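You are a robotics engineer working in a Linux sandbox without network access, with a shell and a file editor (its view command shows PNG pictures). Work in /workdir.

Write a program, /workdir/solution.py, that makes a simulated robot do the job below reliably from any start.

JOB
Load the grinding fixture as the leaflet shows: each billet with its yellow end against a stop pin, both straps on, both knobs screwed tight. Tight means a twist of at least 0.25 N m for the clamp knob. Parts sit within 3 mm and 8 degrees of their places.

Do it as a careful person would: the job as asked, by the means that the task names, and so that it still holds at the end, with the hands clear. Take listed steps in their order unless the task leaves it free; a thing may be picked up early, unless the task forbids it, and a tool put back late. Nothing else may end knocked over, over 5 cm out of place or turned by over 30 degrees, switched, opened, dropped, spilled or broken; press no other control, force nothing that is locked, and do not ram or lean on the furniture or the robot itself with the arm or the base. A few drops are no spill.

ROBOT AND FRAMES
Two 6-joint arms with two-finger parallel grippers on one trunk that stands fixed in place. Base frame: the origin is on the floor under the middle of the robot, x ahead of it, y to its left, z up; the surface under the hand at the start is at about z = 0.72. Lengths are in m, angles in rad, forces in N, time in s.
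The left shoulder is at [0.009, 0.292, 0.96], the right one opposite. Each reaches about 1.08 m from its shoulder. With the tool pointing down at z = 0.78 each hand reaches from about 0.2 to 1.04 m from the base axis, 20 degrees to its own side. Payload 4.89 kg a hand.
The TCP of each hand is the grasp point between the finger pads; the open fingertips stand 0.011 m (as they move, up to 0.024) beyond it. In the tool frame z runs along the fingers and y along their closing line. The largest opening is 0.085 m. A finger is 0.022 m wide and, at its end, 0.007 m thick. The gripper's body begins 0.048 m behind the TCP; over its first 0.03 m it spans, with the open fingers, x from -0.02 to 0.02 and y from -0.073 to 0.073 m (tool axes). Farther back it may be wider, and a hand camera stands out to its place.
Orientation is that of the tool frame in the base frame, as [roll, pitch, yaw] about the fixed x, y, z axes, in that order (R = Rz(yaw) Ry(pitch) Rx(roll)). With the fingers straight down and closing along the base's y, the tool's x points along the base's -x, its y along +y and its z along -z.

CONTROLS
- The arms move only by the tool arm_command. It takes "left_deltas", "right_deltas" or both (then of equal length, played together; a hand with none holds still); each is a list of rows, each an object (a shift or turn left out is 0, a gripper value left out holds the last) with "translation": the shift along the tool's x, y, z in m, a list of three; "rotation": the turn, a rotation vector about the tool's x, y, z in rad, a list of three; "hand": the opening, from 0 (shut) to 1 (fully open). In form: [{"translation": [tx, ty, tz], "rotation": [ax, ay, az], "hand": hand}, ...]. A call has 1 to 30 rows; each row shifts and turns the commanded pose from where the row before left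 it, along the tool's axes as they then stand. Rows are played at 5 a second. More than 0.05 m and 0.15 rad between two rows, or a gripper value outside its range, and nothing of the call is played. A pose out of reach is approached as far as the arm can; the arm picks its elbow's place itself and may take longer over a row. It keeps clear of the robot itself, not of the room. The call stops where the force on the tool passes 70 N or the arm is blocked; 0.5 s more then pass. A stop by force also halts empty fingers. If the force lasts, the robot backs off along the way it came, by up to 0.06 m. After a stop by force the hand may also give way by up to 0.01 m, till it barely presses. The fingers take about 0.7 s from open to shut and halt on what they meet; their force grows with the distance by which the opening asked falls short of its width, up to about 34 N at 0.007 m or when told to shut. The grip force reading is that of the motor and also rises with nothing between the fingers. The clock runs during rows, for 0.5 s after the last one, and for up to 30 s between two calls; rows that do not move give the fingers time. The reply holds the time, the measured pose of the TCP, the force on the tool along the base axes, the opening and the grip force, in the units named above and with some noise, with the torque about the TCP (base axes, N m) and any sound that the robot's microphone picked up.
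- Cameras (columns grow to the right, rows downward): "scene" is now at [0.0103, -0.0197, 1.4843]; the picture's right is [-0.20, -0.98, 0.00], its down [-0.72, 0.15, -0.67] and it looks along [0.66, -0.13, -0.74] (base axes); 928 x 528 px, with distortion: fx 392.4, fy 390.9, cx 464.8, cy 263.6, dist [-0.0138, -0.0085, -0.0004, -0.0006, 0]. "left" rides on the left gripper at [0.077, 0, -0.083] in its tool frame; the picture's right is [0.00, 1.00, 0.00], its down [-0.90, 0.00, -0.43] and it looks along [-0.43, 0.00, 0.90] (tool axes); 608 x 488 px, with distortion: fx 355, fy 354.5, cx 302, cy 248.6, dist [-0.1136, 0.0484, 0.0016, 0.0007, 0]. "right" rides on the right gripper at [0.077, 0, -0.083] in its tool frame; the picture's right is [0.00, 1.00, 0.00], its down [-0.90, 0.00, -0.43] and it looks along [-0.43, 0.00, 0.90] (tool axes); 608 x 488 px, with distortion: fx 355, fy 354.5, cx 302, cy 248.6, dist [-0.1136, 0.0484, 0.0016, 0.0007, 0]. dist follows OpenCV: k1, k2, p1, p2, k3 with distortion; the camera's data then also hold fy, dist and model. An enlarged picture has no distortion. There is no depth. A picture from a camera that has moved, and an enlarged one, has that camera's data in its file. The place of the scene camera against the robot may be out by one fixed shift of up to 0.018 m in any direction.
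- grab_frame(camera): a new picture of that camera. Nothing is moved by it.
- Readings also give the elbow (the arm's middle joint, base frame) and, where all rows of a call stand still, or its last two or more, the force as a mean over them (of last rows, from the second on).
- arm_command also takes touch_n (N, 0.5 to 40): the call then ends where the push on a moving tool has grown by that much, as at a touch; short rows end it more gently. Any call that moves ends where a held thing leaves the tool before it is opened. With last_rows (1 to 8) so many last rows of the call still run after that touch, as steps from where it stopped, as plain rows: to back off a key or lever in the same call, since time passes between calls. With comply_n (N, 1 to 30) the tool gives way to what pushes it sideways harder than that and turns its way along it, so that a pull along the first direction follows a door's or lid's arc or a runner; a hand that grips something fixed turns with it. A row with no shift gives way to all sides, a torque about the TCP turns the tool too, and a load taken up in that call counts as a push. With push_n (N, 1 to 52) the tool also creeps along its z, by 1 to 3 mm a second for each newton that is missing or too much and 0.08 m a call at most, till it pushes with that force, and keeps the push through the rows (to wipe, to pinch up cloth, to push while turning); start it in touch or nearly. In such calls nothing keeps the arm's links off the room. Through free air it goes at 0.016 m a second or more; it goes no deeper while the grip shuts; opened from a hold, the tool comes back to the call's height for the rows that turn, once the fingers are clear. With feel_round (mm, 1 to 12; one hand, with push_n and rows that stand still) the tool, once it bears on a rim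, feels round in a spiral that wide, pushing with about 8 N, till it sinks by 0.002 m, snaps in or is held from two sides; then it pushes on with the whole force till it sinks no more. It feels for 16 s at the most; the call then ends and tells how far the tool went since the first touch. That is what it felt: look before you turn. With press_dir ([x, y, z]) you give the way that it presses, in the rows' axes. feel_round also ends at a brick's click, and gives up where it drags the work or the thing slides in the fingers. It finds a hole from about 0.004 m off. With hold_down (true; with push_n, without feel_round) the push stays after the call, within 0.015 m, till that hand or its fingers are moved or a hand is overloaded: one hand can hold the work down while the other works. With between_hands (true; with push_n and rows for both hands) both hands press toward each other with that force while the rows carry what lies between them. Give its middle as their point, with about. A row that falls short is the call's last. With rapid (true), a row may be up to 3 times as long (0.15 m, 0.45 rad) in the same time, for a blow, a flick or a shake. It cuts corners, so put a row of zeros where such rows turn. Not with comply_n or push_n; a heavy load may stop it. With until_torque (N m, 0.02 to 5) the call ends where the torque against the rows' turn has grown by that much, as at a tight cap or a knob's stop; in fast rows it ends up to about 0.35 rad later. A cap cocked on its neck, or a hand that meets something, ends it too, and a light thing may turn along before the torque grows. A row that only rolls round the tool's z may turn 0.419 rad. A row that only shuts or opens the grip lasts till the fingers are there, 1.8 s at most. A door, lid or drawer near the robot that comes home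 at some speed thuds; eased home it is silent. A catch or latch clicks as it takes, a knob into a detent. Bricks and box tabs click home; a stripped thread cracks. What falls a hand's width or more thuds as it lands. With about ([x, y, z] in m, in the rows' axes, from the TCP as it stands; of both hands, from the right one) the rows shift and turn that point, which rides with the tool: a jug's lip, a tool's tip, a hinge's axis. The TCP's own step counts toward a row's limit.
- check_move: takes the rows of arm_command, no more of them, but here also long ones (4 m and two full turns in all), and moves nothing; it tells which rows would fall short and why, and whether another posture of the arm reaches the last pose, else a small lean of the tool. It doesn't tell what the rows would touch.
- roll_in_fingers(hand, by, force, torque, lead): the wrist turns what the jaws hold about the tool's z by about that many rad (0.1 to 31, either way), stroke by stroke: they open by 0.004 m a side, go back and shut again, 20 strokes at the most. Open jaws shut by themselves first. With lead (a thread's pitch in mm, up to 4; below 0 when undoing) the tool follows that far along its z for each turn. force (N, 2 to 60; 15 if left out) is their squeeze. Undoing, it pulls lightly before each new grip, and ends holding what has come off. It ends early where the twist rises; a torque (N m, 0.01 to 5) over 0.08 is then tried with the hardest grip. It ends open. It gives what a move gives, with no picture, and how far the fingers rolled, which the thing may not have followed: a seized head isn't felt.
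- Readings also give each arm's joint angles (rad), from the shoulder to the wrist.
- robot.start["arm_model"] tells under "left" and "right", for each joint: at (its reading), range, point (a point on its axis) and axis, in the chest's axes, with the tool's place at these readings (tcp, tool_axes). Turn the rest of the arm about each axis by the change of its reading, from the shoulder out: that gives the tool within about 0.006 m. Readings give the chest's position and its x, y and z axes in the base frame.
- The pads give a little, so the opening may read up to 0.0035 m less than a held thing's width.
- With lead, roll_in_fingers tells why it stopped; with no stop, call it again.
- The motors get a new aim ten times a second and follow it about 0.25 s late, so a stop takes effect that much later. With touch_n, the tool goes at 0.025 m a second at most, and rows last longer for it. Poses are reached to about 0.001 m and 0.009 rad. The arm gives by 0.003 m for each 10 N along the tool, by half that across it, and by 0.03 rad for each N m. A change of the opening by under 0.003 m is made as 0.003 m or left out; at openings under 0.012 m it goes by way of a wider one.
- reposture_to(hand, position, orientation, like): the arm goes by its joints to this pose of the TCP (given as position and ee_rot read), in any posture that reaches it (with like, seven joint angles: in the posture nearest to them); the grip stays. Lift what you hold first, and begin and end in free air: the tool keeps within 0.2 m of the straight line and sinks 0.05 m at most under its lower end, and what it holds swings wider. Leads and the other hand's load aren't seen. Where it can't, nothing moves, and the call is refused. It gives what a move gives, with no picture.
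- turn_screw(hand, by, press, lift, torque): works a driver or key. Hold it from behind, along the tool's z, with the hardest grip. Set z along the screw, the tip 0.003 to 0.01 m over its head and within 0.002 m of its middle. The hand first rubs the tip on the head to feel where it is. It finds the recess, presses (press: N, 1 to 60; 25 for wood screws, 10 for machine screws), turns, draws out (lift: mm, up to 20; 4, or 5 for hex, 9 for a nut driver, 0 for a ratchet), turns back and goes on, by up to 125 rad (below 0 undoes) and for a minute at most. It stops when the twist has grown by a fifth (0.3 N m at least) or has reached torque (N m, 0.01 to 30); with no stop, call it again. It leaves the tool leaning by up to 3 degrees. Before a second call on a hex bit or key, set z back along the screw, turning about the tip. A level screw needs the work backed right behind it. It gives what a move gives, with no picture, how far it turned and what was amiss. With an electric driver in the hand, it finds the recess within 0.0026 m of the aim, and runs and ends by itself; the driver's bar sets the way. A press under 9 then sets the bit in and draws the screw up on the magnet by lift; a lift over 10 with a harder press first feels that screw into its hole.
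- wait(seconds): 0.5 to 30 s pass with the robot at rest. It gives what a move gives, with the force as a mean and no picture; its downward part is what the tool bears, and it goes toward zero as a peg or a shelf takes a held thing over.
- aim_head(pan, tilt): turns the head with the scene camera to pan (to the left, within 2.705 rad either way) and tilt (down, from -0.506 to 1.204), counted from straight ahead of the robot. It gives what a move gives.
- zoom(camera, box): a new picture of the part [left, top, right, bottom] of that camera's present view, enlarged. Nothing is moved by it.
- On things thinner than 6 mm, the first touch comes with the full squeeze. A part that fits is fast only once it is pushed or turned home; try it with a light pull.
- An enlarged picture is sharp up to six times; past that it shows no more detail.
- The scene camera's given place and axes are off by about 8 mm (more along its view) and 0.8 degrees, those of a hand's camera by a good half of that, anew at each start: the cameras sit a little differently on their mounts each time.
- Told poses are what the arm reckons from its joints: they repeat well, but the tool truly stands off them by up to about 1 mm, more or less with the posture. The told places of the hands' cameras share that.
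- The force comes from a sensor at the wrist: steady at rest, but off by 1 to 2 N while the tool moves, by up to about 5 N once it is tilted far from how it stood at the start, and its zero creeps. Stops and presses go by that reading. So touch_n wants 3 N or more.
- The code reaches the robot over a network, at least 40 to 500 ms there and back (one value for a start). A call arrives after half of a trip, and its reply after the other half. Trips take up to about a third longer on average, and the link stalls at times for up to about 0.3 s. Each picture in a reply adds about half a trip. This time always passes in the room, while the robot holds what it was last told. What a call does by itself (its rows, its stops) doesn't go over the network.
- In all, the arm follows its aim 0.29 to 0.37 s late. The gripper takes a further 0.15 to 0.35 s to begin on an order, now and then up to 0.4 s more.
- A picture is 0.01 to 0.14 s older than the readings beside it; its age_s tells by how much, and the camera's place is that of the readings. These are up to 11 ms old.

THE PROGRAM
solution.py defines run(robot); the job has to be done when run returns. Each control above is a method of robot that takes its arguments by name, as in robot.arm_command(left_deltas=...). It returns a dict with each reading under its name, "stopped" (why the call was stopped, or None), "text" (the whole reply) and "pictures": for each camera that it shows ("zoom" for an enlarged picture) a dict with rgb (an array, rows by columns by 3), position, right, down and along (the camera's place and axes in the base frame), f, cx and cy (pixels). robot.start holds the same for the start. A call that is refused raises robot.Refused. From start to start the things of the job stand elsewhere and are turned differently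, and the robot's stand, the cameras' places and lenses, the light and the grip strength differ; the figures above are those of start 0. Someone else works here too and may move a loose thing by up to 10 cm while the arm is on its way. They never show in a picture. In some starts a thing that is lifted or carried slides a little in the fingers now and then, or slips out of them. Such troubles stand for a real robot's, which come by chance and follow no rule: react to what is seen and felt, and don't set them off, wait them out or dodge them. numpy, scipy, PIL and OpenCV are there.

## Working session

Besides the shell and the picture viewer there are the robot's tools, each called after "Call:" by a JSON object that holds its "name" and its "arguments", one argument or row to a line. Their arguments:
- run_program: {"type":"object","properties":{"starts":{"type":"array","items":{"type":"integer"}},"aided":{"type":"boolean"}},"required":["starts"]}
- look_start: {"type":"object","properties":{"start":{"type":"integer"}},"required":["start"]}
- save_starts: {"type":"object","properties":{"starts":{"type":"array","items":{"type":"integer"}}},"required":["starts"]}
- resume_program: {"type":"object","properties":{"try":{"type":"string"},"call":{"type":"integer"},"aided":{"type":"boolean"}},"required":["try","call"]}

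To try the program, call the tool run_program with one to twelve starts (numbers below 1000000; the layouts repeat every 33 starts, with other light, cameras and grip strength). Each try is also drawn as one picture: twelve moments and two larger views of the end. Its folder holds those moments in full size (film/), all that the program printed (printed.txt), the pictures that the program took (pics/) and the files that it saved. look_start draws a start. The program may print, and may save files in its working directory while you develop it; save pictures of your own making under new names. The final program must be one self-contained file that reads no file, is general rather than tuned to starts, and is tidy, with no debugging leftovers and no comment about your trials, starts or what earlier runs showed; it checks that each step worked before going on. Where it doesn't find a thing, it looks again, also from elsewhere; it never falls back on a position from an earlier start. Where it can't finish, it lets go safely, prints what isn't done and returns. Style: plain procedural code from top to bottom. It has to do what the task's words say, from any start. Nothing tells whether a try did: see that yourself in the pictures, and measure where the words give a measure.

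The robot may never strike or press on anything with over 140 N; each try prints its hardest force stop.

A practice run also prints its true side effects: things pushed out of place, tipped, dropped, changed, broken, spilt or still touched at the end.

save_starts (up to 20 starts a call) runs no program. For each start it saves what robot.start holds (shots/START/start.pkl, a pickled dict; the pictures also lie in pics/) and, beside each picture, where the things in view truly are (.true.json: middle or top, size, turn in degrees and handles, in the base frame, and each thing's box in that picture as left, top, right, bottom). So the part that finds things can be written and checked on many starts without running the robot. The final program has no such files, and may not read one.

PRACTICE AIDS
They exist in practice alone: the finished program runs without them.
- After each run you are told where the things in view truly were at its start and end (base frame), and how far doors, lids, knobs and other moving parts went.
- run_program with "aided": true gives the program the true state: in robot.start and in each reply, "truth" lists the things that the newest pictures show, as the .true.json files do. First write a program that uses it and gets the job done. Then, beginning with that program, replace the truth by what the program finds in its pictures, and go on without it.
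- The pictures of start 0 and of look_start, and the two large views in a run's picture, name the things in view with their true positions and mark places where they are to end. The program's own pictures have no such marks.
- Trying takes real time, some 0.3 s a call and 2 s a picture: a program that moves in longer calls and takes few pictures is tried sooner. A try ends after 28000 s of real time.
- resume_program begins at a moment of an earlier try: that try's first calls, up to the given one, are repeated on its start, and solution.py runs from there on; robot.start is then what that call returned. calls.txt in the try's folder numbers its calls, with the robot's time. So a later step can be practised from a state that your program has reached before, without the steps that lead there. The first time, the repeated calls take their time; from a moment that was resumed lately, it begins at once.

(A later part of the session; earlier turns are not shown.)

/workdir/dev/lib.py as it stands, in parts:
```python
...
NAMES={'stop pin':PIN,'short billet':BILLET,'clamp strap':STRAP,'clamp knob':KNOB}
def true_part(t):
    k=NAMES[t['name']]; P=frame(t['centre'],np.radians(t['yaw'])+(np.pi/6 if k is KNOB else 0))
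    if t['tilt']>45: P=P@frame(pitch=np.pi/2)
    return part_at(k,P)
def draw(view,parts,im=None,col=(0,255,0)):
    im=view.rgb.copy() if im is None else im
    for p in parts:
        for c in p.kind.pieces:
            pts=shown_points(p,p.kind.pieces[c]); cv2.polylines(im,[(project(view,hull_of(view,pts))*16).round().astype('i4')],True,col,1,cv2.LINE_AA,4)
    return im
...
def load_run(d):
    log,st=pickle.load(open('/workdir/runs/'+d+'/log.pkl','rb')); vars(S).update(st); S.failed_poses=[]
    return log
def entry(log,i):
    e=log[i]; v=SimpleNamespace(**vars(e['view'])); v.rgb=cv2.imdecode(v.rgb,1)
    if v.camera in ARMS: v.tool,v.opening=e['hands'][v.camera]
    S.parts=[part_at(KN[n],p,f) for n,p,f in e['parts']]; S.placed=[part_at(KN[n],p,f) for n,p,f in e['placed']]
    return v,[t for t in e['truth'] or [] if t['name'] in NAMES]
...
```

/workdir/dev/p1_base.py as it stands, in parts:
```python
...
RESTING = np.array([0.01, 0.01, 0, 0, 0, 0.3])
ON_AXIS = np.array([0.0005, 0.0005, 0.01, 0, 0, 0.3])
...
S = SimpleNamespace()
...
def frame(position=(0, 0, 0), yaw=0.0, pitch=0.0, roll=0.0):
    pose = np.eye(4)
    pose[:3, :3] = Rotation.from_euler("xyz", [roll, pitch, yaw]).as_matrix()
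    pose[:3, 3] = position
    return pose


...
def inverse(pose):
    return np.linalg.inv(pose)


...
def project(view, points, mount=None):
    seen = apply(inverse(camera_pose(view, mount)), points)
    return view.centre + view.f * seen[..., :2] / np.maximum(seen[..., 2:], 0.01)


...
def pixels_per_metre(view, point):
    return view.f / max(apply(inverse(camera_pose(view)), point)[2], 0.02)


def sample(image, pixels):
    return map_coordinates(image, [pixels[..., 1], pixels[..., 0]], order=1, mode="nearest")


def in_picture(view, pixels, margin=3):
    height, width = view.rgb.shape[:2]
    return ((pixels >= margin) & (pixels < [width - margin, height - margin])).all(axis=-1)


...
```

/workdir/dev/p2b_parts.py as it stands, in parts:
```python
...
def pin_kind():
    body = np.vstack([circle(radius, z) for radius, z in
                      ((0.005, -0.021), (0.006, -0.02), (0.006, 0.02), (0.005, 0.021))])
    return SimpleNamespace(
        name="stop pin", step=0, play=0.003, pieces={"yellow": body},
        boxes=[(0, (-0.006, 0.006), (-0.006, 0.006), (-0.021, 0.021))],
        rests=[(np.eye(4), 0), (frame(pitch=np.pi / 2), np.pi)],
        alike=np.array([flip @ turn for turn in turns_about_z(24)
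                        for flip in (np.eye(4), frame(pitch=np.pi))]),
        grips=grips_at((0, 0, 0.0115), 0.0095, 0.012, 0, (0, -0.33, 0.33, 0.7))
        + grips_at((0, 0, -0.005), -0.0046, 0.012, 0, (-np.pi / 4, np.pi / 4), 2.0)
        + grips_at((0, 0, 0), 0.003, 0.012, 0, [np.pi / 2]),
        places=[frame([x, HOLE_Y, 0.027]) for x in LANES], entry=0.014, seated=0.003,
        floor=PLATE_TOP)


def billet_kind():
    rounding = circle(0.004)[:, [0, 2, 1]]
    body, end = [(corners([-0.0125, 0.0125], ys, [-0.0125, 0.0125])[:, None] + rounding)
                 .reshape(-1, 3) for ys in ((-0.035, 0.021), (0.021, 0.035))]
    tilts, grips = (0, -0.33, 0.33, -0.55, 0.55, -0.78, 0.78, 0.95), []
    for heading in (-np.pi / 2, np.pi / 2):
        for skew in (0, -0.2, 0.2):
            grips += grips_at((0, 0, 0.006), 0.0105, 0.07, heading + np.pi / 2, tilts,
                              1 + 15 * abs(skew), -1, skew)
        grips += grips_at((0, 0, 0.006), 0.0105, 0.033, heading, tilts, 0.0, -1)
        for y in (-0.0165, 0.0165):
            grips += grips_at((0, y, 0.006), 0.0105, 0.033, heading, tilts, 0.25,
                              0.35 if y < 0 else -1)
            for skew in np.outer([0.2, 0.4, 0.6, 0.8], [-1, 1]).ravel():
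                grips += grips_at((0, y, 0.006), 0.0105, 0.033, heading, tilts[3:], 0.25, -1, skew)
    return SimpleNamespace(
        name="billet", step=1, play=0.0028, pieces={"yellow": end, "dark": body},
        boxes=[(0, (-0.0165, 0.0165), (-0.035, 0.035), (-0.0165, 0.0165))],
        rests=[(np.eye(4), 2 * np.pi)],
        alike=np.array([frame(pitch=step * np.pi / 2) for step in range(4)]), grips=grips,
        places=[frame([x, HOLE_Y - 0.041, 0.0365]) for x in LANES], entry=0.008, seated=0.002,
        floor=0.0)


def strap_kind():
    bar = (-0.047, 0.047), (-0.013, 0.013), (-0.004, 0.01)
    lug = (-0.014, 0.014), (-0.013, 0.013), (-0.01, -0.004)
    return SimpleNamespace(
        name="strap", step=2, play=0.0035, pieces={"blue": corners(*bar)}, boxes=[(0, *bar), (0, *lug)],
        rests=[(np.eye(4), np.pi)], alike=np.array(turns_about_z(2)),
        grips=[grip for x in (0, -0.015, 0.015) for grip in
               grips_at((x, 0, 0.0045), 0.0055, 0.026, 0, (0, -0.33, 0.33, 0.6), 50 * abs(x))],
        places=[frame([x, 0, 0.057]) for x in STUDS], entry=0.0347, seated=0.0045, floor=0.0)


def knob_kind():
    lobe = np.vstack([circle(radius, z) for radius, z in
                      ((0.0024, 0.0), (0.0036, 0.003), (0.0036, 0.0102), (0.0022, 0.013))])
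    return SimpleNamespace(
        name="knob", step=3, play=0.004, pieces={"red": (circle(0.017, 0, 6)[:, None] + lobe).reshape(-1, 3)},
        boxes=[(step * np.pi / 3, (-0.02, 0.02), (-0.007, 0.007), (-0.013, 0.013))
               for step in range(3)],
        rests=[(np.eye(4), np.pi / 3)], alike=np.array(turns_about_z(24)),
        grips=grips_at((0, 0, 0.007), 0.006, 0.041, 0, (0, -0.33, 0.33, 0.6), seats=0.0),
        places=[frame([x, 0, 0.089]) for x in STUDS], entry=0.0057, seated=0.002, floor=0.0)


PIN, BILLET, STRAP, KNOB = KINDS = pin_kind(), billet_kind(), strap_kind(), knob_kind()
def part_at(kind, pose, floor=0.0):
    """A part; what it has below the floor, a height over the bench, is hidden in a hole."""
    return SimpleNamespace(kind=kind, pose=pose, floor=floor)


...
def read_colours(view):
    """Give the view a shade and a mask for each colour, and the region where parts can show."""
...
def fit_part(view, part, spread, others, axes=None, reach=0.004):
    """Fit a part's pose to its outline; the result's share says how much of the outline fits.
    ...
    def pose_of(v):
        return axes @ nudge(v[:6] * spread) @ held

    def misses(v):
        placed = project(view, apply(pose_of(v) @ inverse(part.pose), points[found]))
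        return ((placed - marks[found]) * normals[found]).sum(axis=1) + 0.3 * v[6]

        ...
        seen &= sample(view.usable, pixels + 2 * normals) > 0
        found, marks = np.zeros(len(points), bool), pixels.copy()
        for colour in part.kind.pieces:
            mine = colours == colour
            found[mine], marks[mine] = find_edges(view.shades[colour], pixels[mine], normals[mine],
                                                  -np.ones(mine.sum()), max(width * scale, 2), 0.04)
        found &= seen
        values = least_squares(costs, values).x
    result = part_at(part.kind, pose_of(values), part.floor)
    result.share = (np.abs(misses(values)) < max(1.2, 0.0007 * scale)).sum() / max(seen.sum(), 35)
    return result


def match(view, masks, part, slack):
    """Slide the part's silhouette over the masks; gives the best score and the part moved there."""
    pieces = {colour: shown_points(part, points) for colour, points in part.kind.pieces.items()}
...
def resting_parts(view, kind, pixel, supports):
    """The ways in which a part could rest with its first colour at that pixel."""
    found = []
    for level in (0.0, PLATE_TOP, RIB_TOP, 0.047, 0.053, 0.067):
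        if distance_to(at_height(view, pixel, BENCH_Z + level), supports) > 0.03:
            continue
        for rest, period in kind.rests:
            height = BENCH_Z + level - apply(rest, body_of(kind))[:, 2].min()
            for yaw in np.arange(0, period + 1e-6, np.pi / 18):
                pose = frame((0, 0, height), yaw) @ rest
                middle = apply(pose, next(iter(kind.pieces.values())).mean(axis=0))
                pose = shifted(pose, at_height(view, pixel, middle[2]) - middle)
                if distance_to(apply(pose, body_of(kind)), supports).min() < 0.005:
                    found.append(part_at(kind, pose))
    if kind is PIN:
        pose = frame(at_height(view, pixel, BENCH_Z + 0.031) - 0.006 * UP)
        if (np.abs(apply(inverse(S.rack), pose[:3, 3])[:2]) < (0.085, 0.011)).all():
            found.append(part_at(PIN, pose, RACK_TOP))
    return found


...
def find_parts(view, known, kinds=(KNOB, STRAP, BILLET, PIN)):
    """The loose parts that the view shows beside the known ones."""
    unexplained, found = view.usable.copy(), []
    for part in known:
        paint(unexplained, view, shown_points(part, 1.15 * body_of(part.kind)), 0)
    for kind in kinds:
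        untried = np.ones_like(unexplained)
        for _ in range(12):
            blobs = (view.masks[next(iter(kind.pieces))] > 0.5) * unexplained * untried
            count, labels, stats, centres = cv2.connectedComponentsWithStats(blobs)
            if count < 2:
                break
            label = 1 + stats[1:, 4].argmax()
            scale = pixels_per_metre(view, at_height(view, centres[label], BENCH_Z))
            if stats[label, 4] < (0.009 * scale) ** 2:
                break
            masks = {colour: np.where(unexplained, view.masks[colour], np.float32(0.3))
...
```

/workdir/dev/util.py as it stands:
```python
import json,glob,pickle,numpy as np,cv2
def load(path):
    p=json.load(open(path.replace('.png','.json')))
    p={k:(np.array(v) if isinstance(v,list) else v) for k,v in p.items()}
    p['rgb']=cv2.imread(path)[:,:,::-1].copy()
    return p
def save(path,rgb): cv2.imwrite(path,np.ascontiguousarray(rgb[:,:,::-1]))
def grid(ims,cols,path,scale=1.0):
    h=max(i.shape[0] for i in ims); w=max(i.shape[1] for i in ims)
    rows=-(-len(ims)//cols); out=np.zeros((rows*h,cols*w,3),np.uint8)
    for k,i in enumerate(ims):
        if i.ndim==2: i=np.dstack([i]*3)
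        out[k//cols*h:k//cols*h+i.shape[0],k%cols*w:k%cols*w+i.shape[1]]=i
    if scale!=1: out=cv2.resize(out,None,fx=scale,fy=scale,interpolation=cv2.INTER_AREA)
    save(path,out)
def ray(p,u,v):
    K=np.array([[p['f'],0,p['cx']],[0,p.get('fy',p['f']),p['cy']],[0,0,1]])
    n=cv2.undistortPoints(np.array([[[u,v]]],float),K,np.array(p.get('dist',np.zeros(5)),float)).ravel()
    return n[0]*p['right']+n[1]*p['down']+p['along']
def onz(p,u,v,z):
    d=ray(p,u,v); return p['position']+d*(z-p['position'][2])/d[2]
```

View /tmp/a.png

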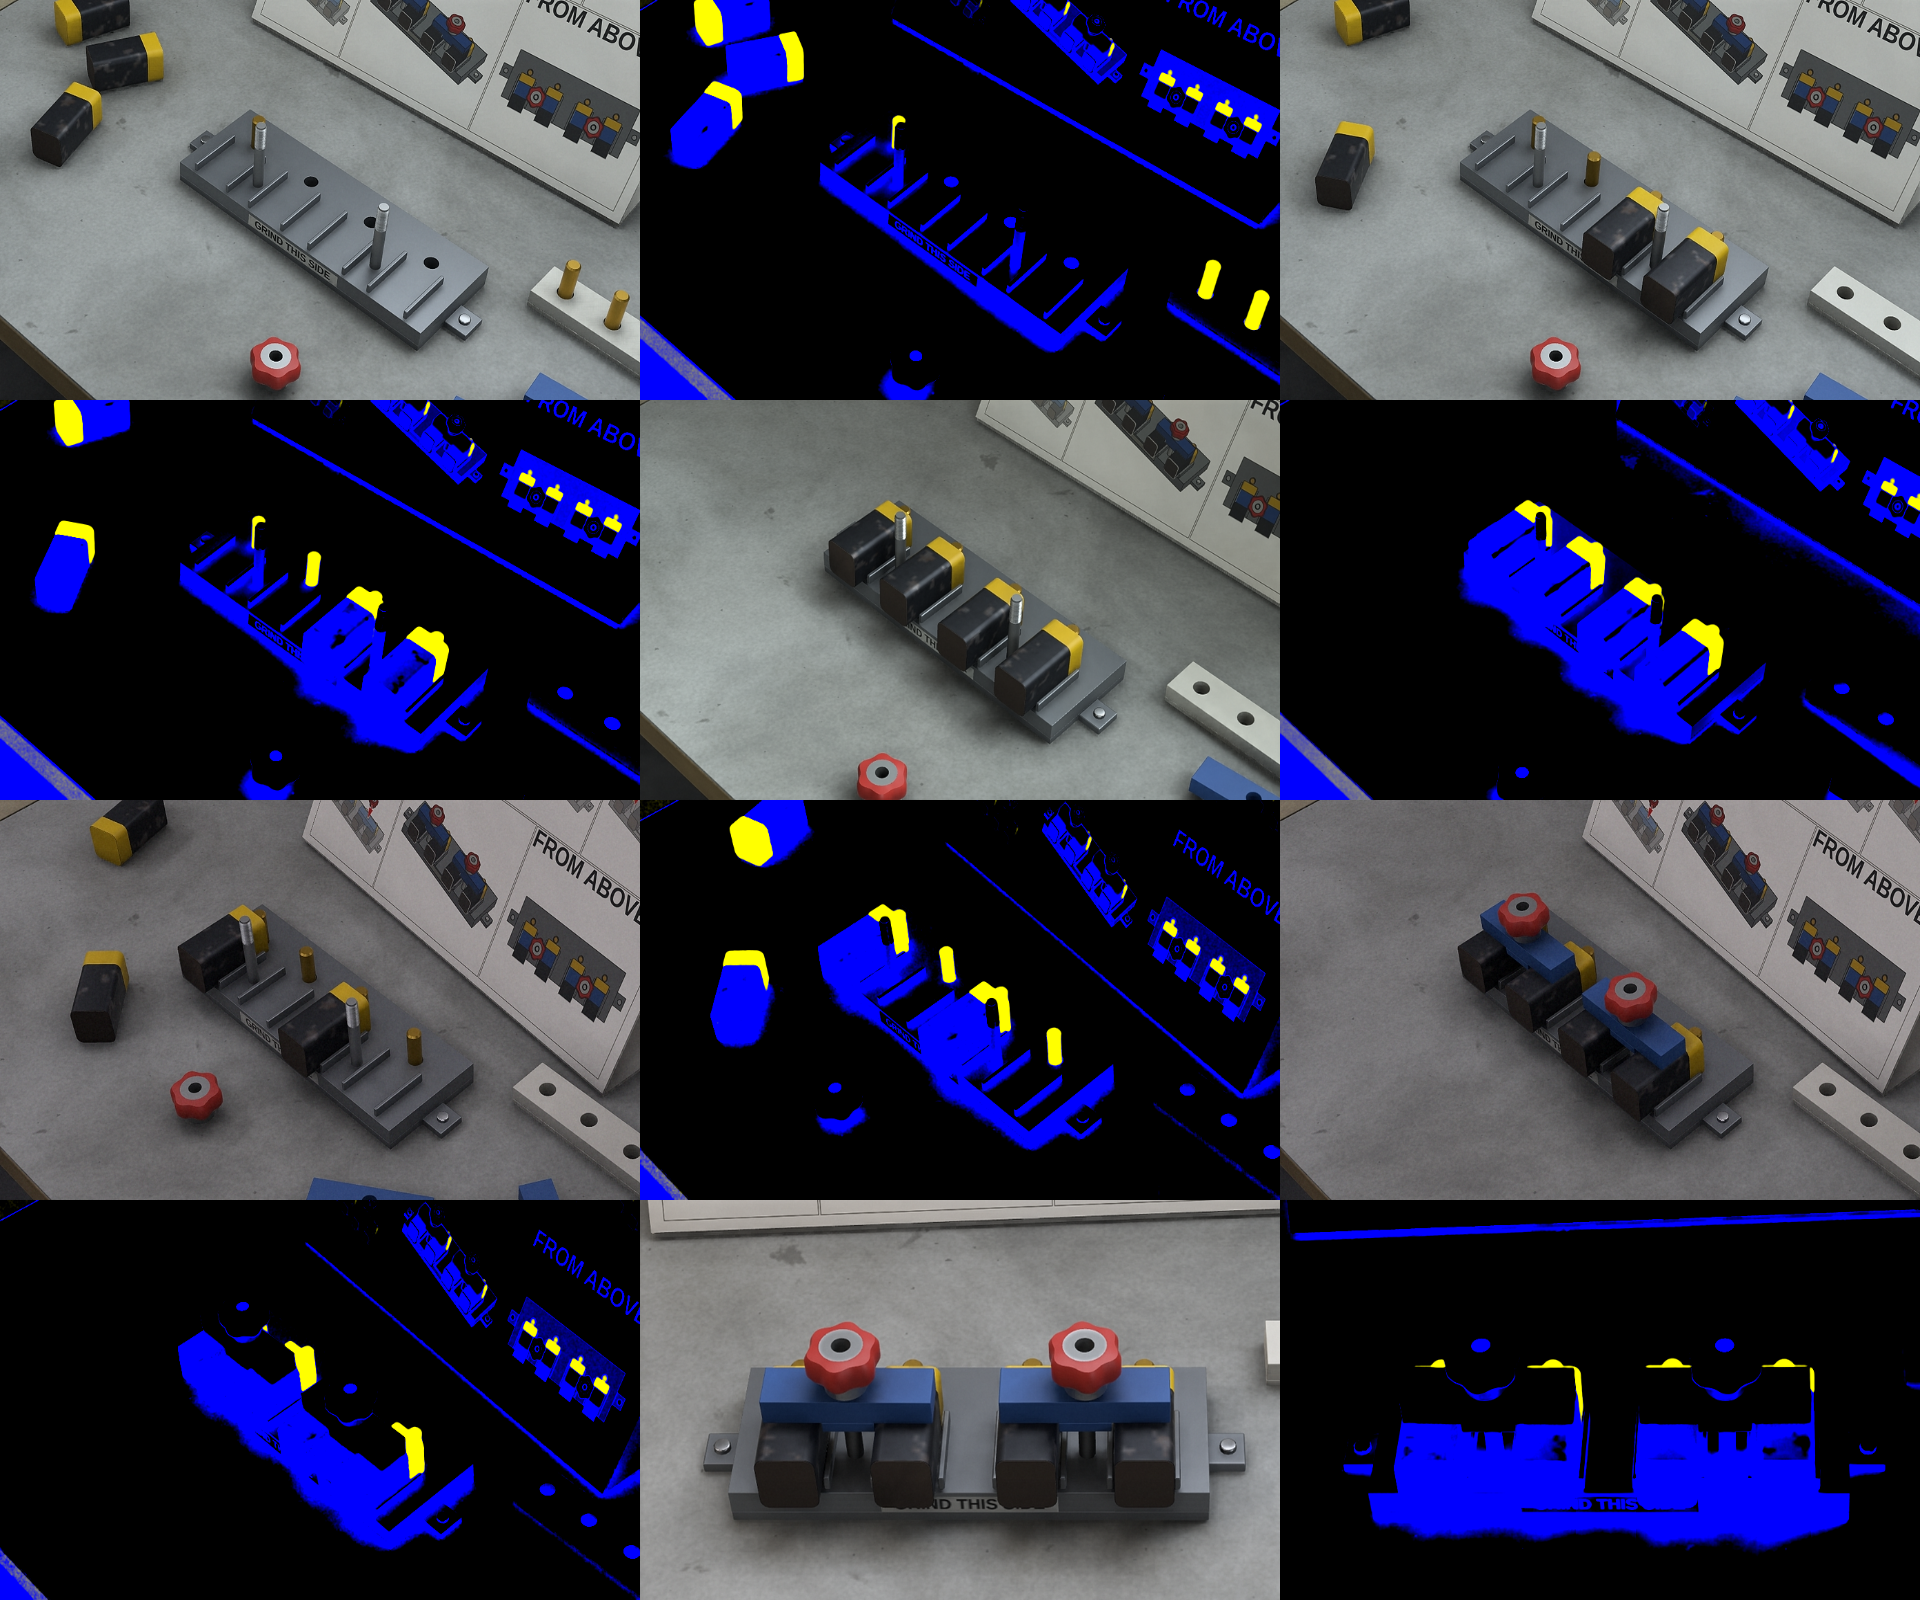

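```bash
cd /workdir/dev; python - <<'E'
import re
s=open('p2b_parts.py').read()
old='''    result = part_at(part.kind, pose_of(values), part.floor)
    result.share = (np.abs(misses(values)) < max(1.2, 0.0007 * scale)).sum() / max(seen.sum(), 35)
    return result
'''
new='''    result = part_at(part.kind, pose_of(values), part.floor)
    result.share = (np.abs(misses(values)) < max(1.2, 0.0007 * scale)).sum() / max(seen.sum(), 35)
    inside = sample(view.masks[part.kind.colour], pixels - 0.0015 * scale * normals)
    result.fill = inside[seen & (colours == part.kind.colour)].sum() / max(
        (seen & (colours == part.kind.colour)).sum(), 10)
    return result
'''
assert old in s
s=s.replace(old,new)
s=s.replace('name="stop pin", step=0,','name="stop pin", colour="yellow", step=0,').replace('name="billet", step=1,','name="billet", colour="yellow", step=1,').replace('name="strap", step=2,','name="strap", colour="blue", step=2,').replace('name="knob", step=3,','name="knob", colour="red", step=3,')
s=s.replace("next(iter(kind.pieces.values()))","kind.pieces[kind.colour]").replace("next(iter(kind.pieces))","kind.colour")
open('p2b_parts.py','w').write(s)
E
cat > t_place.py <<'E'
from lib import *
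import collections
res=collections.defaultdict(list)
runs=sys.argv[1:] or ['013_start%d'%s for s in (0,2,4,9,12,19)]
for run in runs:
    log=load_run(run); idx=[i for i,e in enumerate(log) if e['ctx']=='survey'][::2]
    idx+=[i for i,e in enumerate(log) if e['ctx']=='search'][:6]
    seenstates=set()
    for i in idx:
        v,tr=entry(log,i); n=len(S.placed); kind=KINDS[0 if n<4 else 1 if n<8 else 2 if n<10 else 3]
        offs=[]
        for place,home in enumerate(kind.places):
            home=S.fixture@home
            d=[np.linalg.norm((np.array(t['centre'])-home[:3,3])*[1,1,.3]) for t in tr if NAMES[t['name']] is kind]
            offs.append(min(d+[1]))
        key=(kind.name,tuple(o<0.006 for o in offs),v.camera,i if v.camera!='scene' else 0)
        if key in seenstates: continue
        seenstates.add(key)
        read_colours(v)
        for place,home in enumerate(kind.places):
            home=S.fixture@home
            if not in_picture(v,project(v,home[:3,3]),30): continue
            slack = int(0.008 * pixels_per_metre(v, home[:3, 3]))
            score, m = match(v, v.masks, part_at(kind, home, kind.floor), slack)
            others = S.placed + [part_at(kind, S.fixture @ pose) for pose in kind.places if pose is not kind.places[place]]
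            if kind in (PIN,KNOB): p=fit_part(v, part_at(kind, home, kind.floor), ON_AXIS, others, reach=0.008)
            else: p=fit_part(v,m,RESTING,others)
            off=(inverse(home)@p.pose)[:3,3]
            res[kind.name,v.camera!='scene',offs[place]<0.006].append((score,p.share,p.fill,*(off*1000),int(run[9:]),i,place))
for k in sorted(res):
    a=np.array(res[k]); print(k,len(a)); print('   min',a.min(0)[:6].round(2)); print('   max',a.max(0)[:6].round(2))
    w=a[np.argsort(a[:,2]*(1 if k[2] else -1))[:3]]; print(w.round(2))
E
time python t_place.py
```

```text
('billet', False, np.False_) 60
   min [  0.02   0.07   0.   -13.27 -12.07  -0.  ]
   max [0.26 0.46 0.52 9.18 9.82 0.  ]
[[ 0.1   0.42  0.52 -9.62  6.68  0.   19.   33.    2.  ]
 [ 0.05  0.3   0.51 -3.64  5.13  0.    2.   33.    0.  ]
 [ 0.03  0.32  0.51 -3.48  4.96  0.    2.   37.    0.  ]]
('billet', False, np.True_) 60
   min [ 0.26  0.36  0.54 -9.8  -0.3  -0.  ]
   max [0.73 0.94 1.   0.85 8.32 0.  ]
[[ 0.42  0.38  0.54 -9.73  8.32  0.    4.   37.    2.  ]
 [ 0.42  0.36  0.55 -9.8   7.98  0.    4.   53.    2.  ]
 [ 0.72  0.78  0.77 -0.39  0.61 -0.   12.   48.    2.  ]]
('billet', True, np.True_) 24
   min [ 0.25  0.45  0.22 -8.43 -2.91  0.  ]
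   max [0.79 0.91 1.   2.92 8.21 0.  ]
[[ 0.25  0.61  0.22  2.92  1.67  0.    2.   61.    0.  ]
 [ 0.35  0.62  0.51 -3.2   8.21  0.    2.   71.    0.  ]
 [ 0.53  0.73  0.81 -1.73  0.7   0.    2.   60.    2.  ]]
('knob', False, np.False_) 12
   min [  0.     0.05   0.    -0.04  -0.02 -12.95]
   max [0.   0.25 0.   0.06 0.05 5.47]
[[  0.     0.25   0.     0.02  -0.02 -12.17   4.    77.     0.  ]
 [  0.     0.17   0.     0.02  -0.02 -12.95   4.    77.     1.  ]
 [  0.     0.25   0.     0.03   0.01 -12.4    4.    81.     0.  ]]
('knob', False, np.True_) 12
   min [ 0.66  0.89  1.   -0.1  -0.14 -9.96]
   max [ 0.72  0.99  1.    0.18  0.08 -9.62]
[[ 0.72  0.99  1.    0.04 -0.06 -9.63  4.   81.    1.  ]
 [ 0.72  0.94  1.    0.12  0.08 -9.9   4.   85.    0.  ]
 [ 0.72  0.99  1.    0.06 -0.03 -9.62  4.   85.    1.  ]]
('stop pin', False, np.False_) 61
   min [ 0.  0.  0. -0. -0.  0.]
   max [0. 0. 0. 0. 0. 0.]
[[ 0.  0.  0. -0.  0.  0.  0. 15.  0.]
 [ 0.  0.  0.  0.  0.  0.  0. 15.  1.]
 [ 0.  0.  0. -0.  0.  0.  0. 15.  2.]]
('stop pin', False, np.True_) 63
   min [ 0.26  0.88  0.94 -0.23 -0.25 -0.21]
   max [0.89 1.   1.   0.43 0.36 1.03]
[[ 0.26  1.    0.94  0.36  0.3   0.05  0.   34.    0.  ]
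 [ 0.26  1.    0.94  0.36  0.3   0.06  0.   42.    0.  ]
 [ 0.26  1.    0.96  0.43  0.36  0.04  0.   30.    0.  ]]
('stop pin', True, np.True_) 24
   min [ 0.15  0.17  0.44 -0.13 -0.5  -3.73]
   max [0.79 1.   0.96 0.68 0.1  9.05]
[[ 0.15  0.31  0.44 -0.06 -0.07 -3.68  0.   58.    0.  ]
 [ 0.36  0.17  0.45  0.01  0.04  7.53  0.   59.    0.  ]
 [ 0.7   0.62  0.46  0.16 -0.34  9.05  0.   54.    3.  ]]
('strap', False, np.False_) 12
   min [  0.     0.02   0.   -17.95 -10.07   0.  ]
   max [ 0.    0.27  0.    6.91 15.55  0.  ]
[[ 0.    0.27  0.    5.45 -8.78  0.    4.   67.    0.  ]
 [ 0.    0.27  0.    0.16 -8.86  0.    4.   67.    1.  ]
 [ 0.    0.27  0.    6.91 -8.13  0.    4.   71.    0.  ]]
('strap', False, np.True_) 12
   min [ 0.89  0.83  0.96 -1.05 -0.09  0.  ]
   max [0.92 0.88 1.   0.61 0.81 0.  ]
[[ 0.89  0.83  0.96 -0.45  0.2   0.   19.   70.    0.  ]
 [ 0.89  0.88  0.99 -0.15  0.21  0.    4.   75.    0.  ]
 [ 0.91  0.88  0.99 -0.17  0.15  0.   19.   66.    1.  ]]
real	0m20.501s
user	0m20.432s
sys	0m0.236s
```

```bash
cd /workdir/dev; python - <<'E'
s=open('t_place.py').read()
s=s.replace("else: p=fit_part(v,m,RESTING,others)","else: p=max((fit_part(v,part_at(kind,home@frame([0,y,0])),RESTING,others) for y in (0,-0.007)),key=lambda p:p.share+p.fill)")
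open('t_place.py','w').write(s)
E
time python t_place.py 013_start0 013_start2 013_start4 013_start9 013_start12 013_start19
cat > t_a.py <<'E'
from lib import *
ims=[]
for run,i in (('013_start0',58),('013_start0',59),('013_start0',54),('013_start2',61),('013_start2',71),('013_start2',60)):
    log=load_run(run); v,tr=entry(log,i)
    ims.append(draw(v,[true_part(t) for t in tr]))
util.grid(ims,3,'/tmp/a.png')
E
python t_a.py
```

```text
('billet', False, np.False_) 60
   min [  0.02   0.18   0.    -4.02 -11.51   0.  ]
   max [0.26 0.43 0.52 4.92 4.28 0.  ]
[[ 0.26  0.43  0.52  2.1   0.21  0.    4.   37.    0.  ]
 [ 0.25  0.35  0.51  1.99  0.25  0.    4.   33.    0.  ]
 [ 0.2   0.25  0.5   2.23 -0.72  0.   19.   33.    0.  ]]
('billet', False, np.True_) 60
   min [ 0.26  0.56  0.77 -1.09 -0.33  0.  ]
   max [0.73 0.94 1.   0.83 1.57 0.  ]
[[ 0.72  0.78  0.77 -0.38  0.61  0.   12.   48.    2.  ]
 [ 0.72  0.77  0.77 -0.37  0.58  0.   12.   41.    2.  ]
 [ 0.72  0.77  0.77 -0.38  0.6   0.   12.   56.    2.  ]]
('billet', True, np.True_) 24
   min [ 0.25  0.48  0.83 -4.47 -2.29  0.  ]
   max [0.79 0.9  1.   0.73 1.1  0.  ]
[[ 0.53  0.74  0.83 -1.74  0.73  0.    2.   60.    2.  ]
 [ 0.25  0.7   0.86  0.1   0.38  0.    2.   61.    0.  ]
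 [ 0.48  0.48  0.87 -4.28 -1.79  0.    2.   66.    1.  ]]
('knob', False, np.False_) 12
   min [  0.     0.05   0.    -0.04  -0.02 -12.95]
   max [0.   0.25 0.   0.06 0.05 5.47]
[[  0.     0.25   0.     0.02  -0.02 -12.17   4.    77.     0.  ]
 [  0.     0.17   0.     0.02  -0.02 -12.95   4.    77.     1.  ]
 [  0.     0.25   0.     0.03   0.01 -12.4    4.    81.     0.  ]]
('knob', False, np.True_) 12
   min [ 0.66  0.89  1.   -0.1  -0.14 -9.96]
   max [ 0.72  0.99  1.    0.18  0.08 -9.62]
[[ 0.72  0.99  1.    0.04 -0.06 -9.63  4.   81.    1.  ]
 [ 0.72  0.94  1.    0.12  0.08 -9.9   4.   85.    0.  ]
 [ 0.72  0.99  1.    0.06 -0.03 -9.62  4.   85.    1.  ]]
('stop pin', False, np.False_) 61
   min [ 0.  0.  0. -0. -0.  0.]
   max [0. 0. 0. 0. 0. 0.]
[[ 0.  0.  0. -0.  0.  0.  0. 15.  0.]
 [ 0.  0.  0.  0.  0.  0.  0. 15.  1.]
 [ 0.  0.  0. -0.  0.  0.  0. 15.  2.]]
('stop pin', False, np.True_) 63
   min [ 0.26  0.88  0.94 -0.23 -0.25 -0.21]
   max [0.89 1.   1.   0.43 0.36 1.03]
[[ 0.26  1.    0.94  0.36  0.3   0.05  0.   34.    0.  ]
 [ 0.26  1.    0.94  0.36  0.3   0.06  0.   42.    0.  ]
 [ 0.26  1.    0.96  0.43  0.36  0.04  0.   30.    0.  ]]
('stop pin', True, np.True_) 24
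   min [ 0.15  0.17  0.44 -0.13 -0.5  -3.73]
   max [0.79 1.   0.96 0.68 0.1  9.05]
[[ 0.15  0.31  0.44 -0.06 -0.07 -3.68  0.   58.    0.  ]
 [ 0.36  0.17  0.45  0.01  0.04  7.53  0.   59.    0.  ]
 [ 0.7   0.62  0.46  0.16 -0.34  9.05  0.   54.    3.  ]]
('strap', False, np.False_) 12
   min [  0.     0.2    0.    -0.45 -14.21   0.  ]
   max [ 0.    0.34  0.    6.94 -4.27  0.  ]
[[ 0.    0.27  0.    5.05 -7.99  0.    4.   67.    0.  ]
 [ 0.    0.25  0.   -0.15 -7.81  0.    4.   67.    1.  ]
 [ 0.    0.27  0.    6.94 -6.85  0.    4.   71.    0.  ]]
('strap', False, np.True_) 12
   min [ 0.89  0.84  0.96 -1.07 -0.1   0.  ]
   max [0.92 0.89 1.   0.62 0.81 0.  ]
[[ 0.89  0.84  0.96 -0.44  0.19  0.   19.   70.    0.  ]
 [ 0.89  0.88  0.99 -0.14  0.2   0.    4.   75.    0.  ]
 [ 0.92  0.89  0.99  0.34  0.81  0.    9.   59.    1.  ]]
real	0m27.865s
user	0m27.901s
sys	0m0.164s
```

View /tmp/a.png

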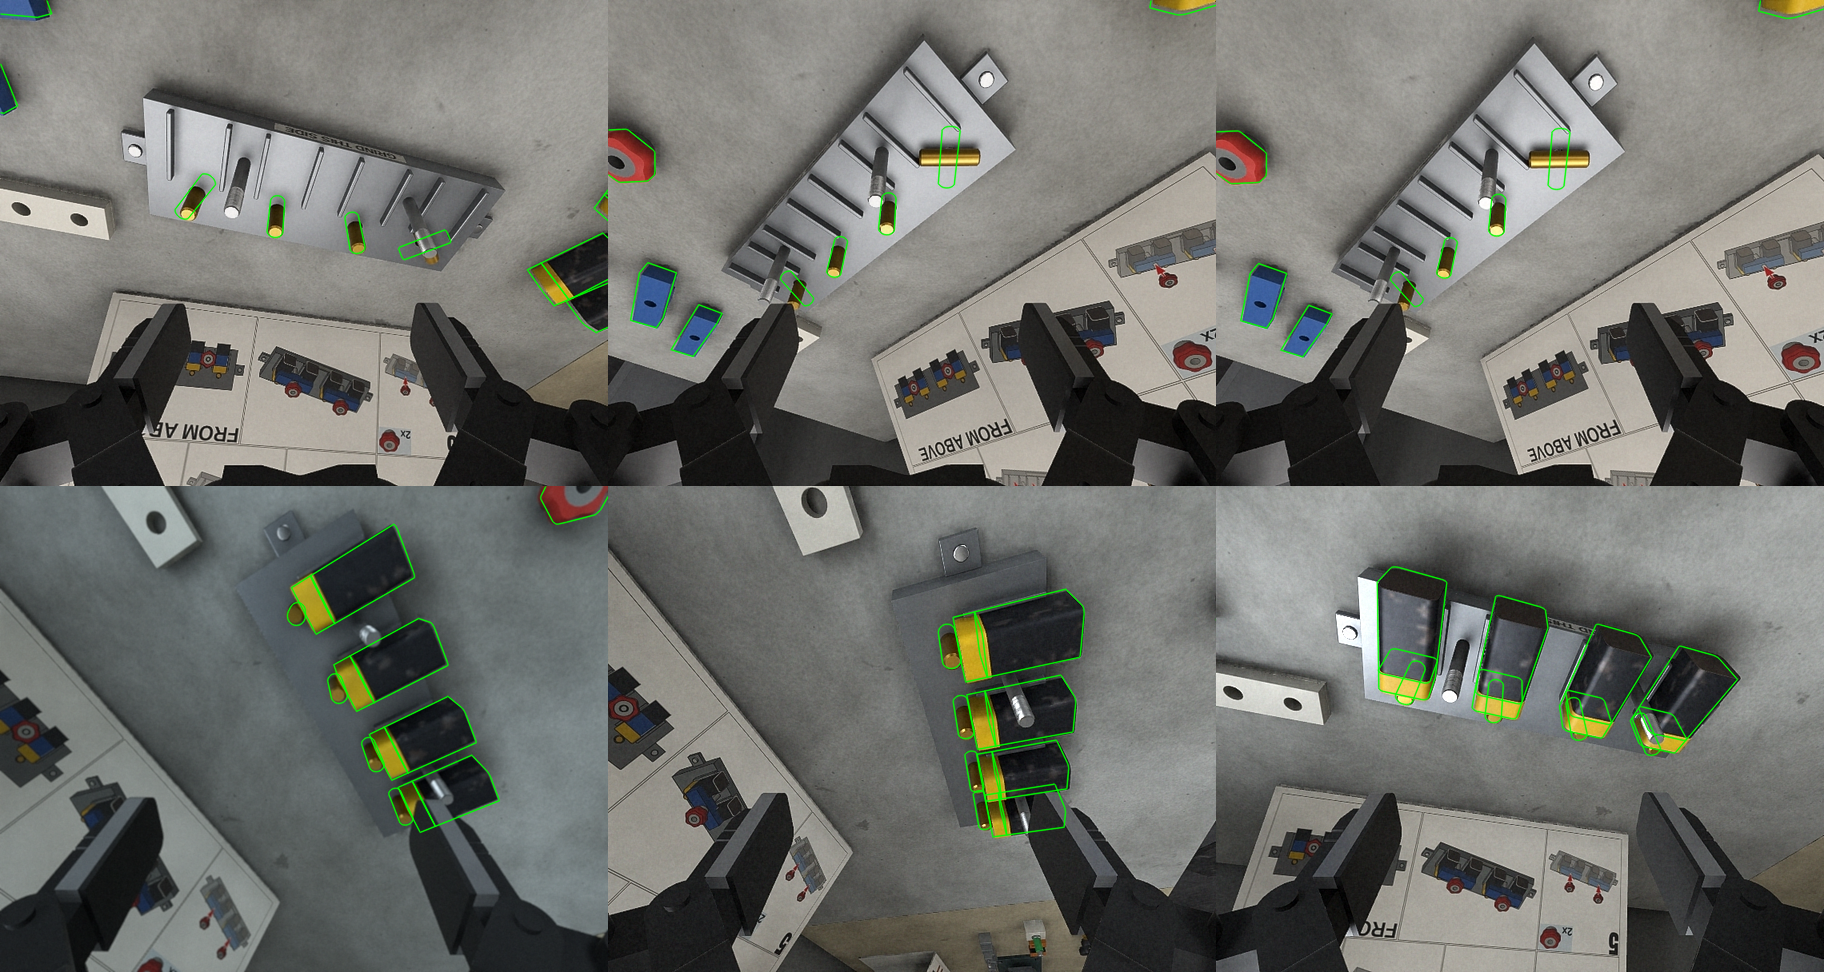

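```bash
cd /workdir/runs; for s in 2 4 9 12 19; do echo "=== $s"; grep -E "hold |push_n|lower|PLAN" 013_start$s/trace.txt | grep -v zoom | cut -c1-250 | sed -E 's/yaw [-0-9.]+\/[-0-9]+ //; s/.cost [0-9.]+., //; s/, .skew.*//; s/\[.[a-zA-Z].{150,}//' | awk '/PLAN/ && /stop pin/ {p=1} /PLAN/ && !/stop pin/ {p=0} p' ; done
```

```text
=== 2
   57.1 PLAN ('right', 'stop pin', [0.282, 0.0904, 0.0264], '->', 2, [0.034, 0.0356, 0.027], 'tilt 0'
   77.0   hold stop pin [0.0342, 0.0363, 0.0549] z1.00 sh 1.00 sc 0.00 err [0.2, -0.9, -0.5] tilt 0/1 vs hold [0.0003, -0.0003, 0.0005] 0.9 deg
   80.6   #44 arm_ r 3 {'push_n': 9} [0.0336, 0.0333, 0.0545] F [1.9, -0.9, 1.0] w 0.0118 stopped in row 3 (right hand): it sank and bears again, or is held from two sides; the commanded pose is now t ['the right tool went since the first touch: [-0.
   88.4   lower True height 0.0006 xy [-0.0004, -0.0023, 0.0006]
   95.8 PLAN ('right', 'stop pin', [0.3909, 0.1659, 0.0224], '->', 3, [0.098, 0.0356, 0.027], 'tilt 0'
  113.4   hold stop pin [0.0991, 0.0371, 0.0552] z1.00 sh 0.96 sc 0.00 err [-0.1, -0.3, -1.2] tilt 0/1 vs hold [0.0019, -0.0005, 0.0013] 0.2 deg
  117.0   #61 arm_ r 3 {'push_n': 9} [0.098, 0.0343, 0.055] F [0.3, 1.7, 1.4] w 0.0118 stopped in row 3 (right hand): it sank and bears again, or is held from two sides; the commanded pose is now t ['the right tool went since the first touch: [-0.002
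  123.7   lower True height -0.0002 xy [0.002, -0.0008, -0.0002]
  130.6 PLAN ('right', 'stop pin', [0.2381, 0.0904, 0.0264], '->', 1, [-0.034, 0.0356, 0.027], 'tilt 0'
  148.4   hold stop pin [-0.0331, 0.0365, 0.0553] z1.00 sh 0.86 sc 0.00 err [-1.1, -1.3, -0.1] tilt 0/1 vs hold [0.001, -0.0006, 0.0006] 0.5 deg
  152.0   #78 arm_ r 3 {'push_n': 9} [-0.0316, 0.0351, 0.0555] F [-0.9, 0.6, 1.7] w 0.0118 stopped in row 3 (right hand): it sank and bears again, or is held from two sides; the commanded pose is now t ['the right tool went since the first touch: [-0
  158.3   lower True height 0.0010 xy [0.0036, 0.0, 0.001]
  165.8 PLAN ('right', 'stop pin', [0.1941, 0.0905, 0.0264], '->', 0, [-0.098, 0.0356, 0.027], 'tilt 19'
  182.9   hold stop pin [-0.0977, 0.0375, 0.0561] z1.00 sh 0.74 sc 0.00 err [0.2, -0.3, -0.3] tilt 0/1 vs hold [0.0001, -0.001, -0.0001] 1.3 deg
  186.6   #95 arm_ r 3 {'push_n': 9} [-0.0948, 0.0326, 0.054] F [-2.1, -0.9, 2.0] w 0.0122 stopped in row 3 (right hand): it sank and bears again, or is held from two sides; the commanded pose is now t ['the right tool went since the first touch: [0.
  194.1   lower True height 0.0009 xy [-0.0012, -0.0005, 0.0009]
=== 4
   53.0 PLAN ('left', 'stop pin', [0.2501, 0.0628, 0.021], '->', 0, [-0.0964, 0.0366, 0.0267], 'tilt 0'
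   75.2   hold stop pin [-0.097, 0.0375, 0.0547] z1.00 sh 1.00 sc 0.00 err [0.7, -0.6, -1.3] tilt 0/1 vs hold [0.0003, -0.0003, 0.0007] 0.7 deg
   79.1   #44 arm_ l 3 {'push_n': 9} [-0.0969, 0.0362, 0.0524] F [6.5, -0.4, 4.0] w 0.0116  ['the left tool went since the first touch: [-0.0006, 0.0003, -0.0008]']
   97.7   lower True height -0.0012 xy [-0.0005, -0.0004, -0.0012]
  106.0 PLAN ('right', 'stop pin', [0.2814, 0.0914, 0.025], '->', 3, [0.098, 0.0356, 0.027], 'tilt 0'
  124.2   hold stop pin [0.0977, 0.0352, 0.0552] z1.00 sh 0.92 sc 0.00 err [0.2, 0.5, 1.2] tilt 0/0 vs hold [-0.0005, -0.0, -0.0004] 0.6 deg
  128.8   lower True height 0.0003 xy [0.0002, -0.0001, 0.0003]
  136.5 PLAN ('left', 'stop pin', [0.193, 0.0921, 0.025], '->', 2, [0.0356, 0.0365, 0.0267], 'tilt 0'
  154.9   hold stop pin [0.0351, 0.0373, 0.0544] z1.00 sh 1.00 sc 0.00 err [0.1, -0.7, -1.6] tilt 0/0 vs hold [-0.0001, -0.0003, 0.0003] 0.4 deg
  158.7   #77 arm_ l 3 {'push_n': 9} [0.0357, 0.0343, 0.0532] F [-0.1, -0.2, -0.3] w 0.0116 stopped in row 3 (left hand): it sank and bears again, or is held from two sides; the commanded pose is now th ['the left tool went since the first touch: [-0
  166.0   lower True height -0.0004 xy [0.0, -0.0022, -0.0004]
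  173.4 PLAN ('left', 'stop pin', [0.3255, 0.0914, 0.025], '->', 1, [-0.0324, 0.0365, 0.0267], 'tilt 0'
  193.6   hold stop pin [-0.0323, 0.0369, 0.0541] z1.00 sh 0.78 sc 0.00 err [-0.6, 0.2, -0.9] tilt 0/2 vs hold [0.0002, -0.0004, 0.0001] 1.5 deg
  197.5   #94 arm_ l 3 {'push_n': 9} [-0.0319, 0.0346, 0.0536] F [1.5, 0.4, 0.9] w 0.0116 stopped in row 3 (left hand): it sank and bears again, or is held from two sides; the commanded pose is now th ['the left tool went since the first touch: [-0.0
  206.9   lower True height -0.0000 xy [0.0004, -0.0019, -0.0]
=== 9
   56.9 PLAN ('right', 'stop pin', [0.1939, 0.0924, 0.0249], '->', 3, [0.098, 0.0356, 0.027], 'tilt 0'
   77.5   hold stop pin [0.0994, 0.0361, 0.052] z1.00 sh 1.00 sc 0.00 err [0.4, -0.4, -0.9] tilt 1/1 vs hold [0.0013, -0.0003, 0.0018] 0.6 deg
   81.9   lower True height -0.0007 xy [-0.0004, 0.0001, -0.0007]
   89.5 PLAN ('right', 'stop pin', [0.2381, 0.0922, 0.0249], '->', 2, [0.034, 0.0356, 0.027], 'tilt 0'
  108.8   hold stop pin [0.0351, 0.0361, 0.0538] z1.00 sh 1.00 sc 0.00 err [0.5, -0.1, -1.1] tilt 0/1 vs hold [0.0012, -0.0003, 0.0017] 0.9 deg
  113.2   lower True height -0.0013 xy [-0.0003, 0.0, -0.0013]
  121.2 PLAN ('right', 'stop pin', [0.3262, 0.0922, 0.0249], '->', 1, [-0.034, 0.0356, 0.027], 'tilt 19'
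  140.2   hold stop pin [-0.034, 0.0341, 0.055] z1.00 sh 1.00 sc 0.00 err [0.6, 2.0, -0.9] tilt 0/1 vs hold [0.0, -0.0005, 0.0015] 0.6 deg
  143.9   #76 arm_ r 3 {'push_n': 9} [-0.0322, 0.0337, 0.0528] F [-0.5, -0.6, 1.4] w 0.0119 stopped in row 3 (right hand): it sank and bears again, or is held from two sides; the commanded pose is now t ['the right tool went since the first touch: [-
  149.5   lower True height -0.0018 xy [-0.0031, -0.0002, -0.0018]
  157.7 PLAN ('right', 'stop pin', [0.2822, 0.0922, 0.0249], '->', 0, [-0.098, 0.0356, 0.027], 'tilt 19'
  177.0   hold stop pin [-0.0983, 0.0359, 0.0537] z1.00 sh 1.00 sc 0.00 err [1.5, 2.3, -2.2] tilt 0/0 vs hold [-0.0001, -0.0005, 0.0012] 0.4 deg
  180.6   #93 arm_ r 3 {'push_n': 9} [-0.0963, 0.0331, 0.0523] F [-1.0, 0.2, 1.2] w 0.0115 stopped in row 3 (right hand): it sank and bears again, or is held from two sides; the commanded pose is now t ['the right tool went since the first touch: [0.
  185.6   lower True height -0.0019 xy [-0.0026, 0.0006, -0.0019]
=== 12
   63.9 PLAN ('right', 'stop pin', [0.1942, 0.0913, 0.0254], '->', 3, [0.098, 0.0356, 0.027], 'tilt 0'
   86.6   hold stop pin [0.0996, 0.036, 0.0538] z1.00 sh 1.00 sc 0.00 err [0.4, -0.8, -1.6] tilt 0/1 vs hold [0.0005, -0.0, 0.0008] 0.5 deg
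   91.3   #44 arm_ r 3 {'push_n': 9} [0.0977, 0.0355, 0.054] F [-0.5, 1.0, 1.2] w 0.0116 stopped in row 3 (right hand): it sank and bears again, or is held from two sides; the commanded pose is now t ['the right tool went since the first touch: [-0.0
   94.8   lower True height 0.0001 xy [-0.0003, -0.0001, 0.0001]
  103.0 PLAN ('right', 'stop pin', [0.2381, 0.0913, 0.0254], '->', 2, [0.034, 0.0356, 0.027], 'tilt 0'
  124.1   hold stop pin [0.0343, 0.0359, 0.0548] z1.00 sh 1.00 sc 0.00 err [-0.0, -0.6, -0.6] tilt 0/1 vs hold [0.0006, 0.0, 0.0005] 0.8 deg
  129.4   lower True height 0.0003 xy [-0.0006, -0.0003, 0.0003]
  138.2 PLAN ('right', 'stop pin', [0.3263, 0.0913, 0.0254], '->', 1, [-0.034, 0.0356, 0.027], 'tilt 19'
  158.9   hold stop pin [-0.0345, 0.0375, 0.0543] z1.00 sh 1.00 sc 0.00 err [0.3, 0.3, -1.1] tilt 0/0 vs hold [0.0001, -0.0006, 0.0015] 0.4 deg
  163.7   #77 arm_ r 3 {'push_n': 9} [-0.0284, 0.0327, 0.053] F [10.5, 11.1, 5.6] w 0.0116  ['the right tool went since the first touch: [-0.001, -0.001, -0.0011]']
  182.9   lower True height -0.0015 xy [0.0004, -0.0009, -0.0015]
  192.5 PLAN ('right', 'stop pin', [0.2822, 0.0911, 0.0254], '->', 0, [-0.098, 0.0356, 0.027], 'tilt 19'
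  213.8   hold stop pin [-0.0988, 0.0379, 0.0549] z1.00 sh 1.00 sc 0.00 err [0.3, -0.4, -0.5] tilt 0/1 vs hold [-0.0006, -0.0009, 0.001] 0.8 deg
  218.5   #94 arm_ r 3 {'push_n': 9} [-0.0978, 0.0313, 0.0538] F [0.8, -0.7, 1.4] w 0.0116 stopped in row 3 (right hand): it sank and bears again, or is held from two sides; the commanded pose is now t ['the right tool went since the first touch: [0.
  226.7   lower True height -0.0001 xy [-0.0018, 0.0009, -0.0001]
=== 19
   56.7 PLAN ('right', 'stop pin', [0.1927, 0.0921, 0.025], '->', 3, [0.098, 0.0356, 0.027], 'tilt 0'
   77.4   hold stop pin [0.0975, 0.035, 0.0555] z1.00 sh 1.00 sc 0.00 err [0.6, 0.3, 0.5] tilt 1/1 vs hold [-0.0008, -0.0, -0.0] 0.4 deg
   81.7   #44 arm_ r 3 {'push_n': 9} [0.0975, 0.0352, 0.0542] F [-0.3, -1.7, 0.4] w 0.0116 stopped in row 3 (right hand): it sank and bears again, or is held from two sides; the commanded pose is now t ['the right tool went since the first touch: [0.
   91.7   lower True height 0.0003 xy [-0.0005, -0.0004, 0.0003]
   99.7 PLAN ('left', 'stop pin', [0.2367, 0.092, 0.025], '->', 2, [0.0349, 0.037, 0.0276], 'tilt 0'
  120.2   hold stop pin [0.0349, 0.0364, 0.055] z1.00 sh 0.73 sc 0.00 err [0.7, -0.3, -1.0] tilt 0/1 vs hold [-0.0, -0.0001, 0.0004] 0.5 deg
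  125.2   lower True height -0.0008 xy [-0.0006, -0.0002, -0.0008]
  133.2 PLAN ('left', 'stop pin', [0.2957, -0.0125, 0.021], '->', 1, [-0.0331, 0.0372, 0.0276], 'tilt 0'
  155.1   hold stop pin [-0.0322, 0.0383, 0.0539] z1.00 sh 1.00 sc 0.00 err [0.4, -0.1, -1.0] tilt 1/1 vs hold [0.0005, -0.0002, 0.0009] 1.0 deg
  160.2   lower True height -0.0005 xy [-0.0009, 0.0001, -0.0005]
  168.2 PLAN ('left', 'stop pin', [0.2809, 0.0919, 0.025], '->', 0, [-0.0971, 0.0374, 0.0276], 'tilt 19'
  189.4   hold stop pin [-0.097, 0.0388, 0.0549] z1.00 sh 0.97 sc 0.00 err [2.5, -1.5, -0.1] tilt 0/1 vs hold [-0.0007, -0.0005, 0.0009] 0.2 deg
  193.7   #93 arm_ l 3 {'push_n': 9} [-0.0949, 0.0338, 0.0535] F [0.1, -1.1, 1.5] w 0.0116 stopped in row 3 (left hand): it sank and bears again, or is held from two sides; the commanded pose is now th ['the left tool went since the first touch: [0.0
  198.0   lower True height -0.0007 xy [-0.0004, 0.0017, -0.0007]
```

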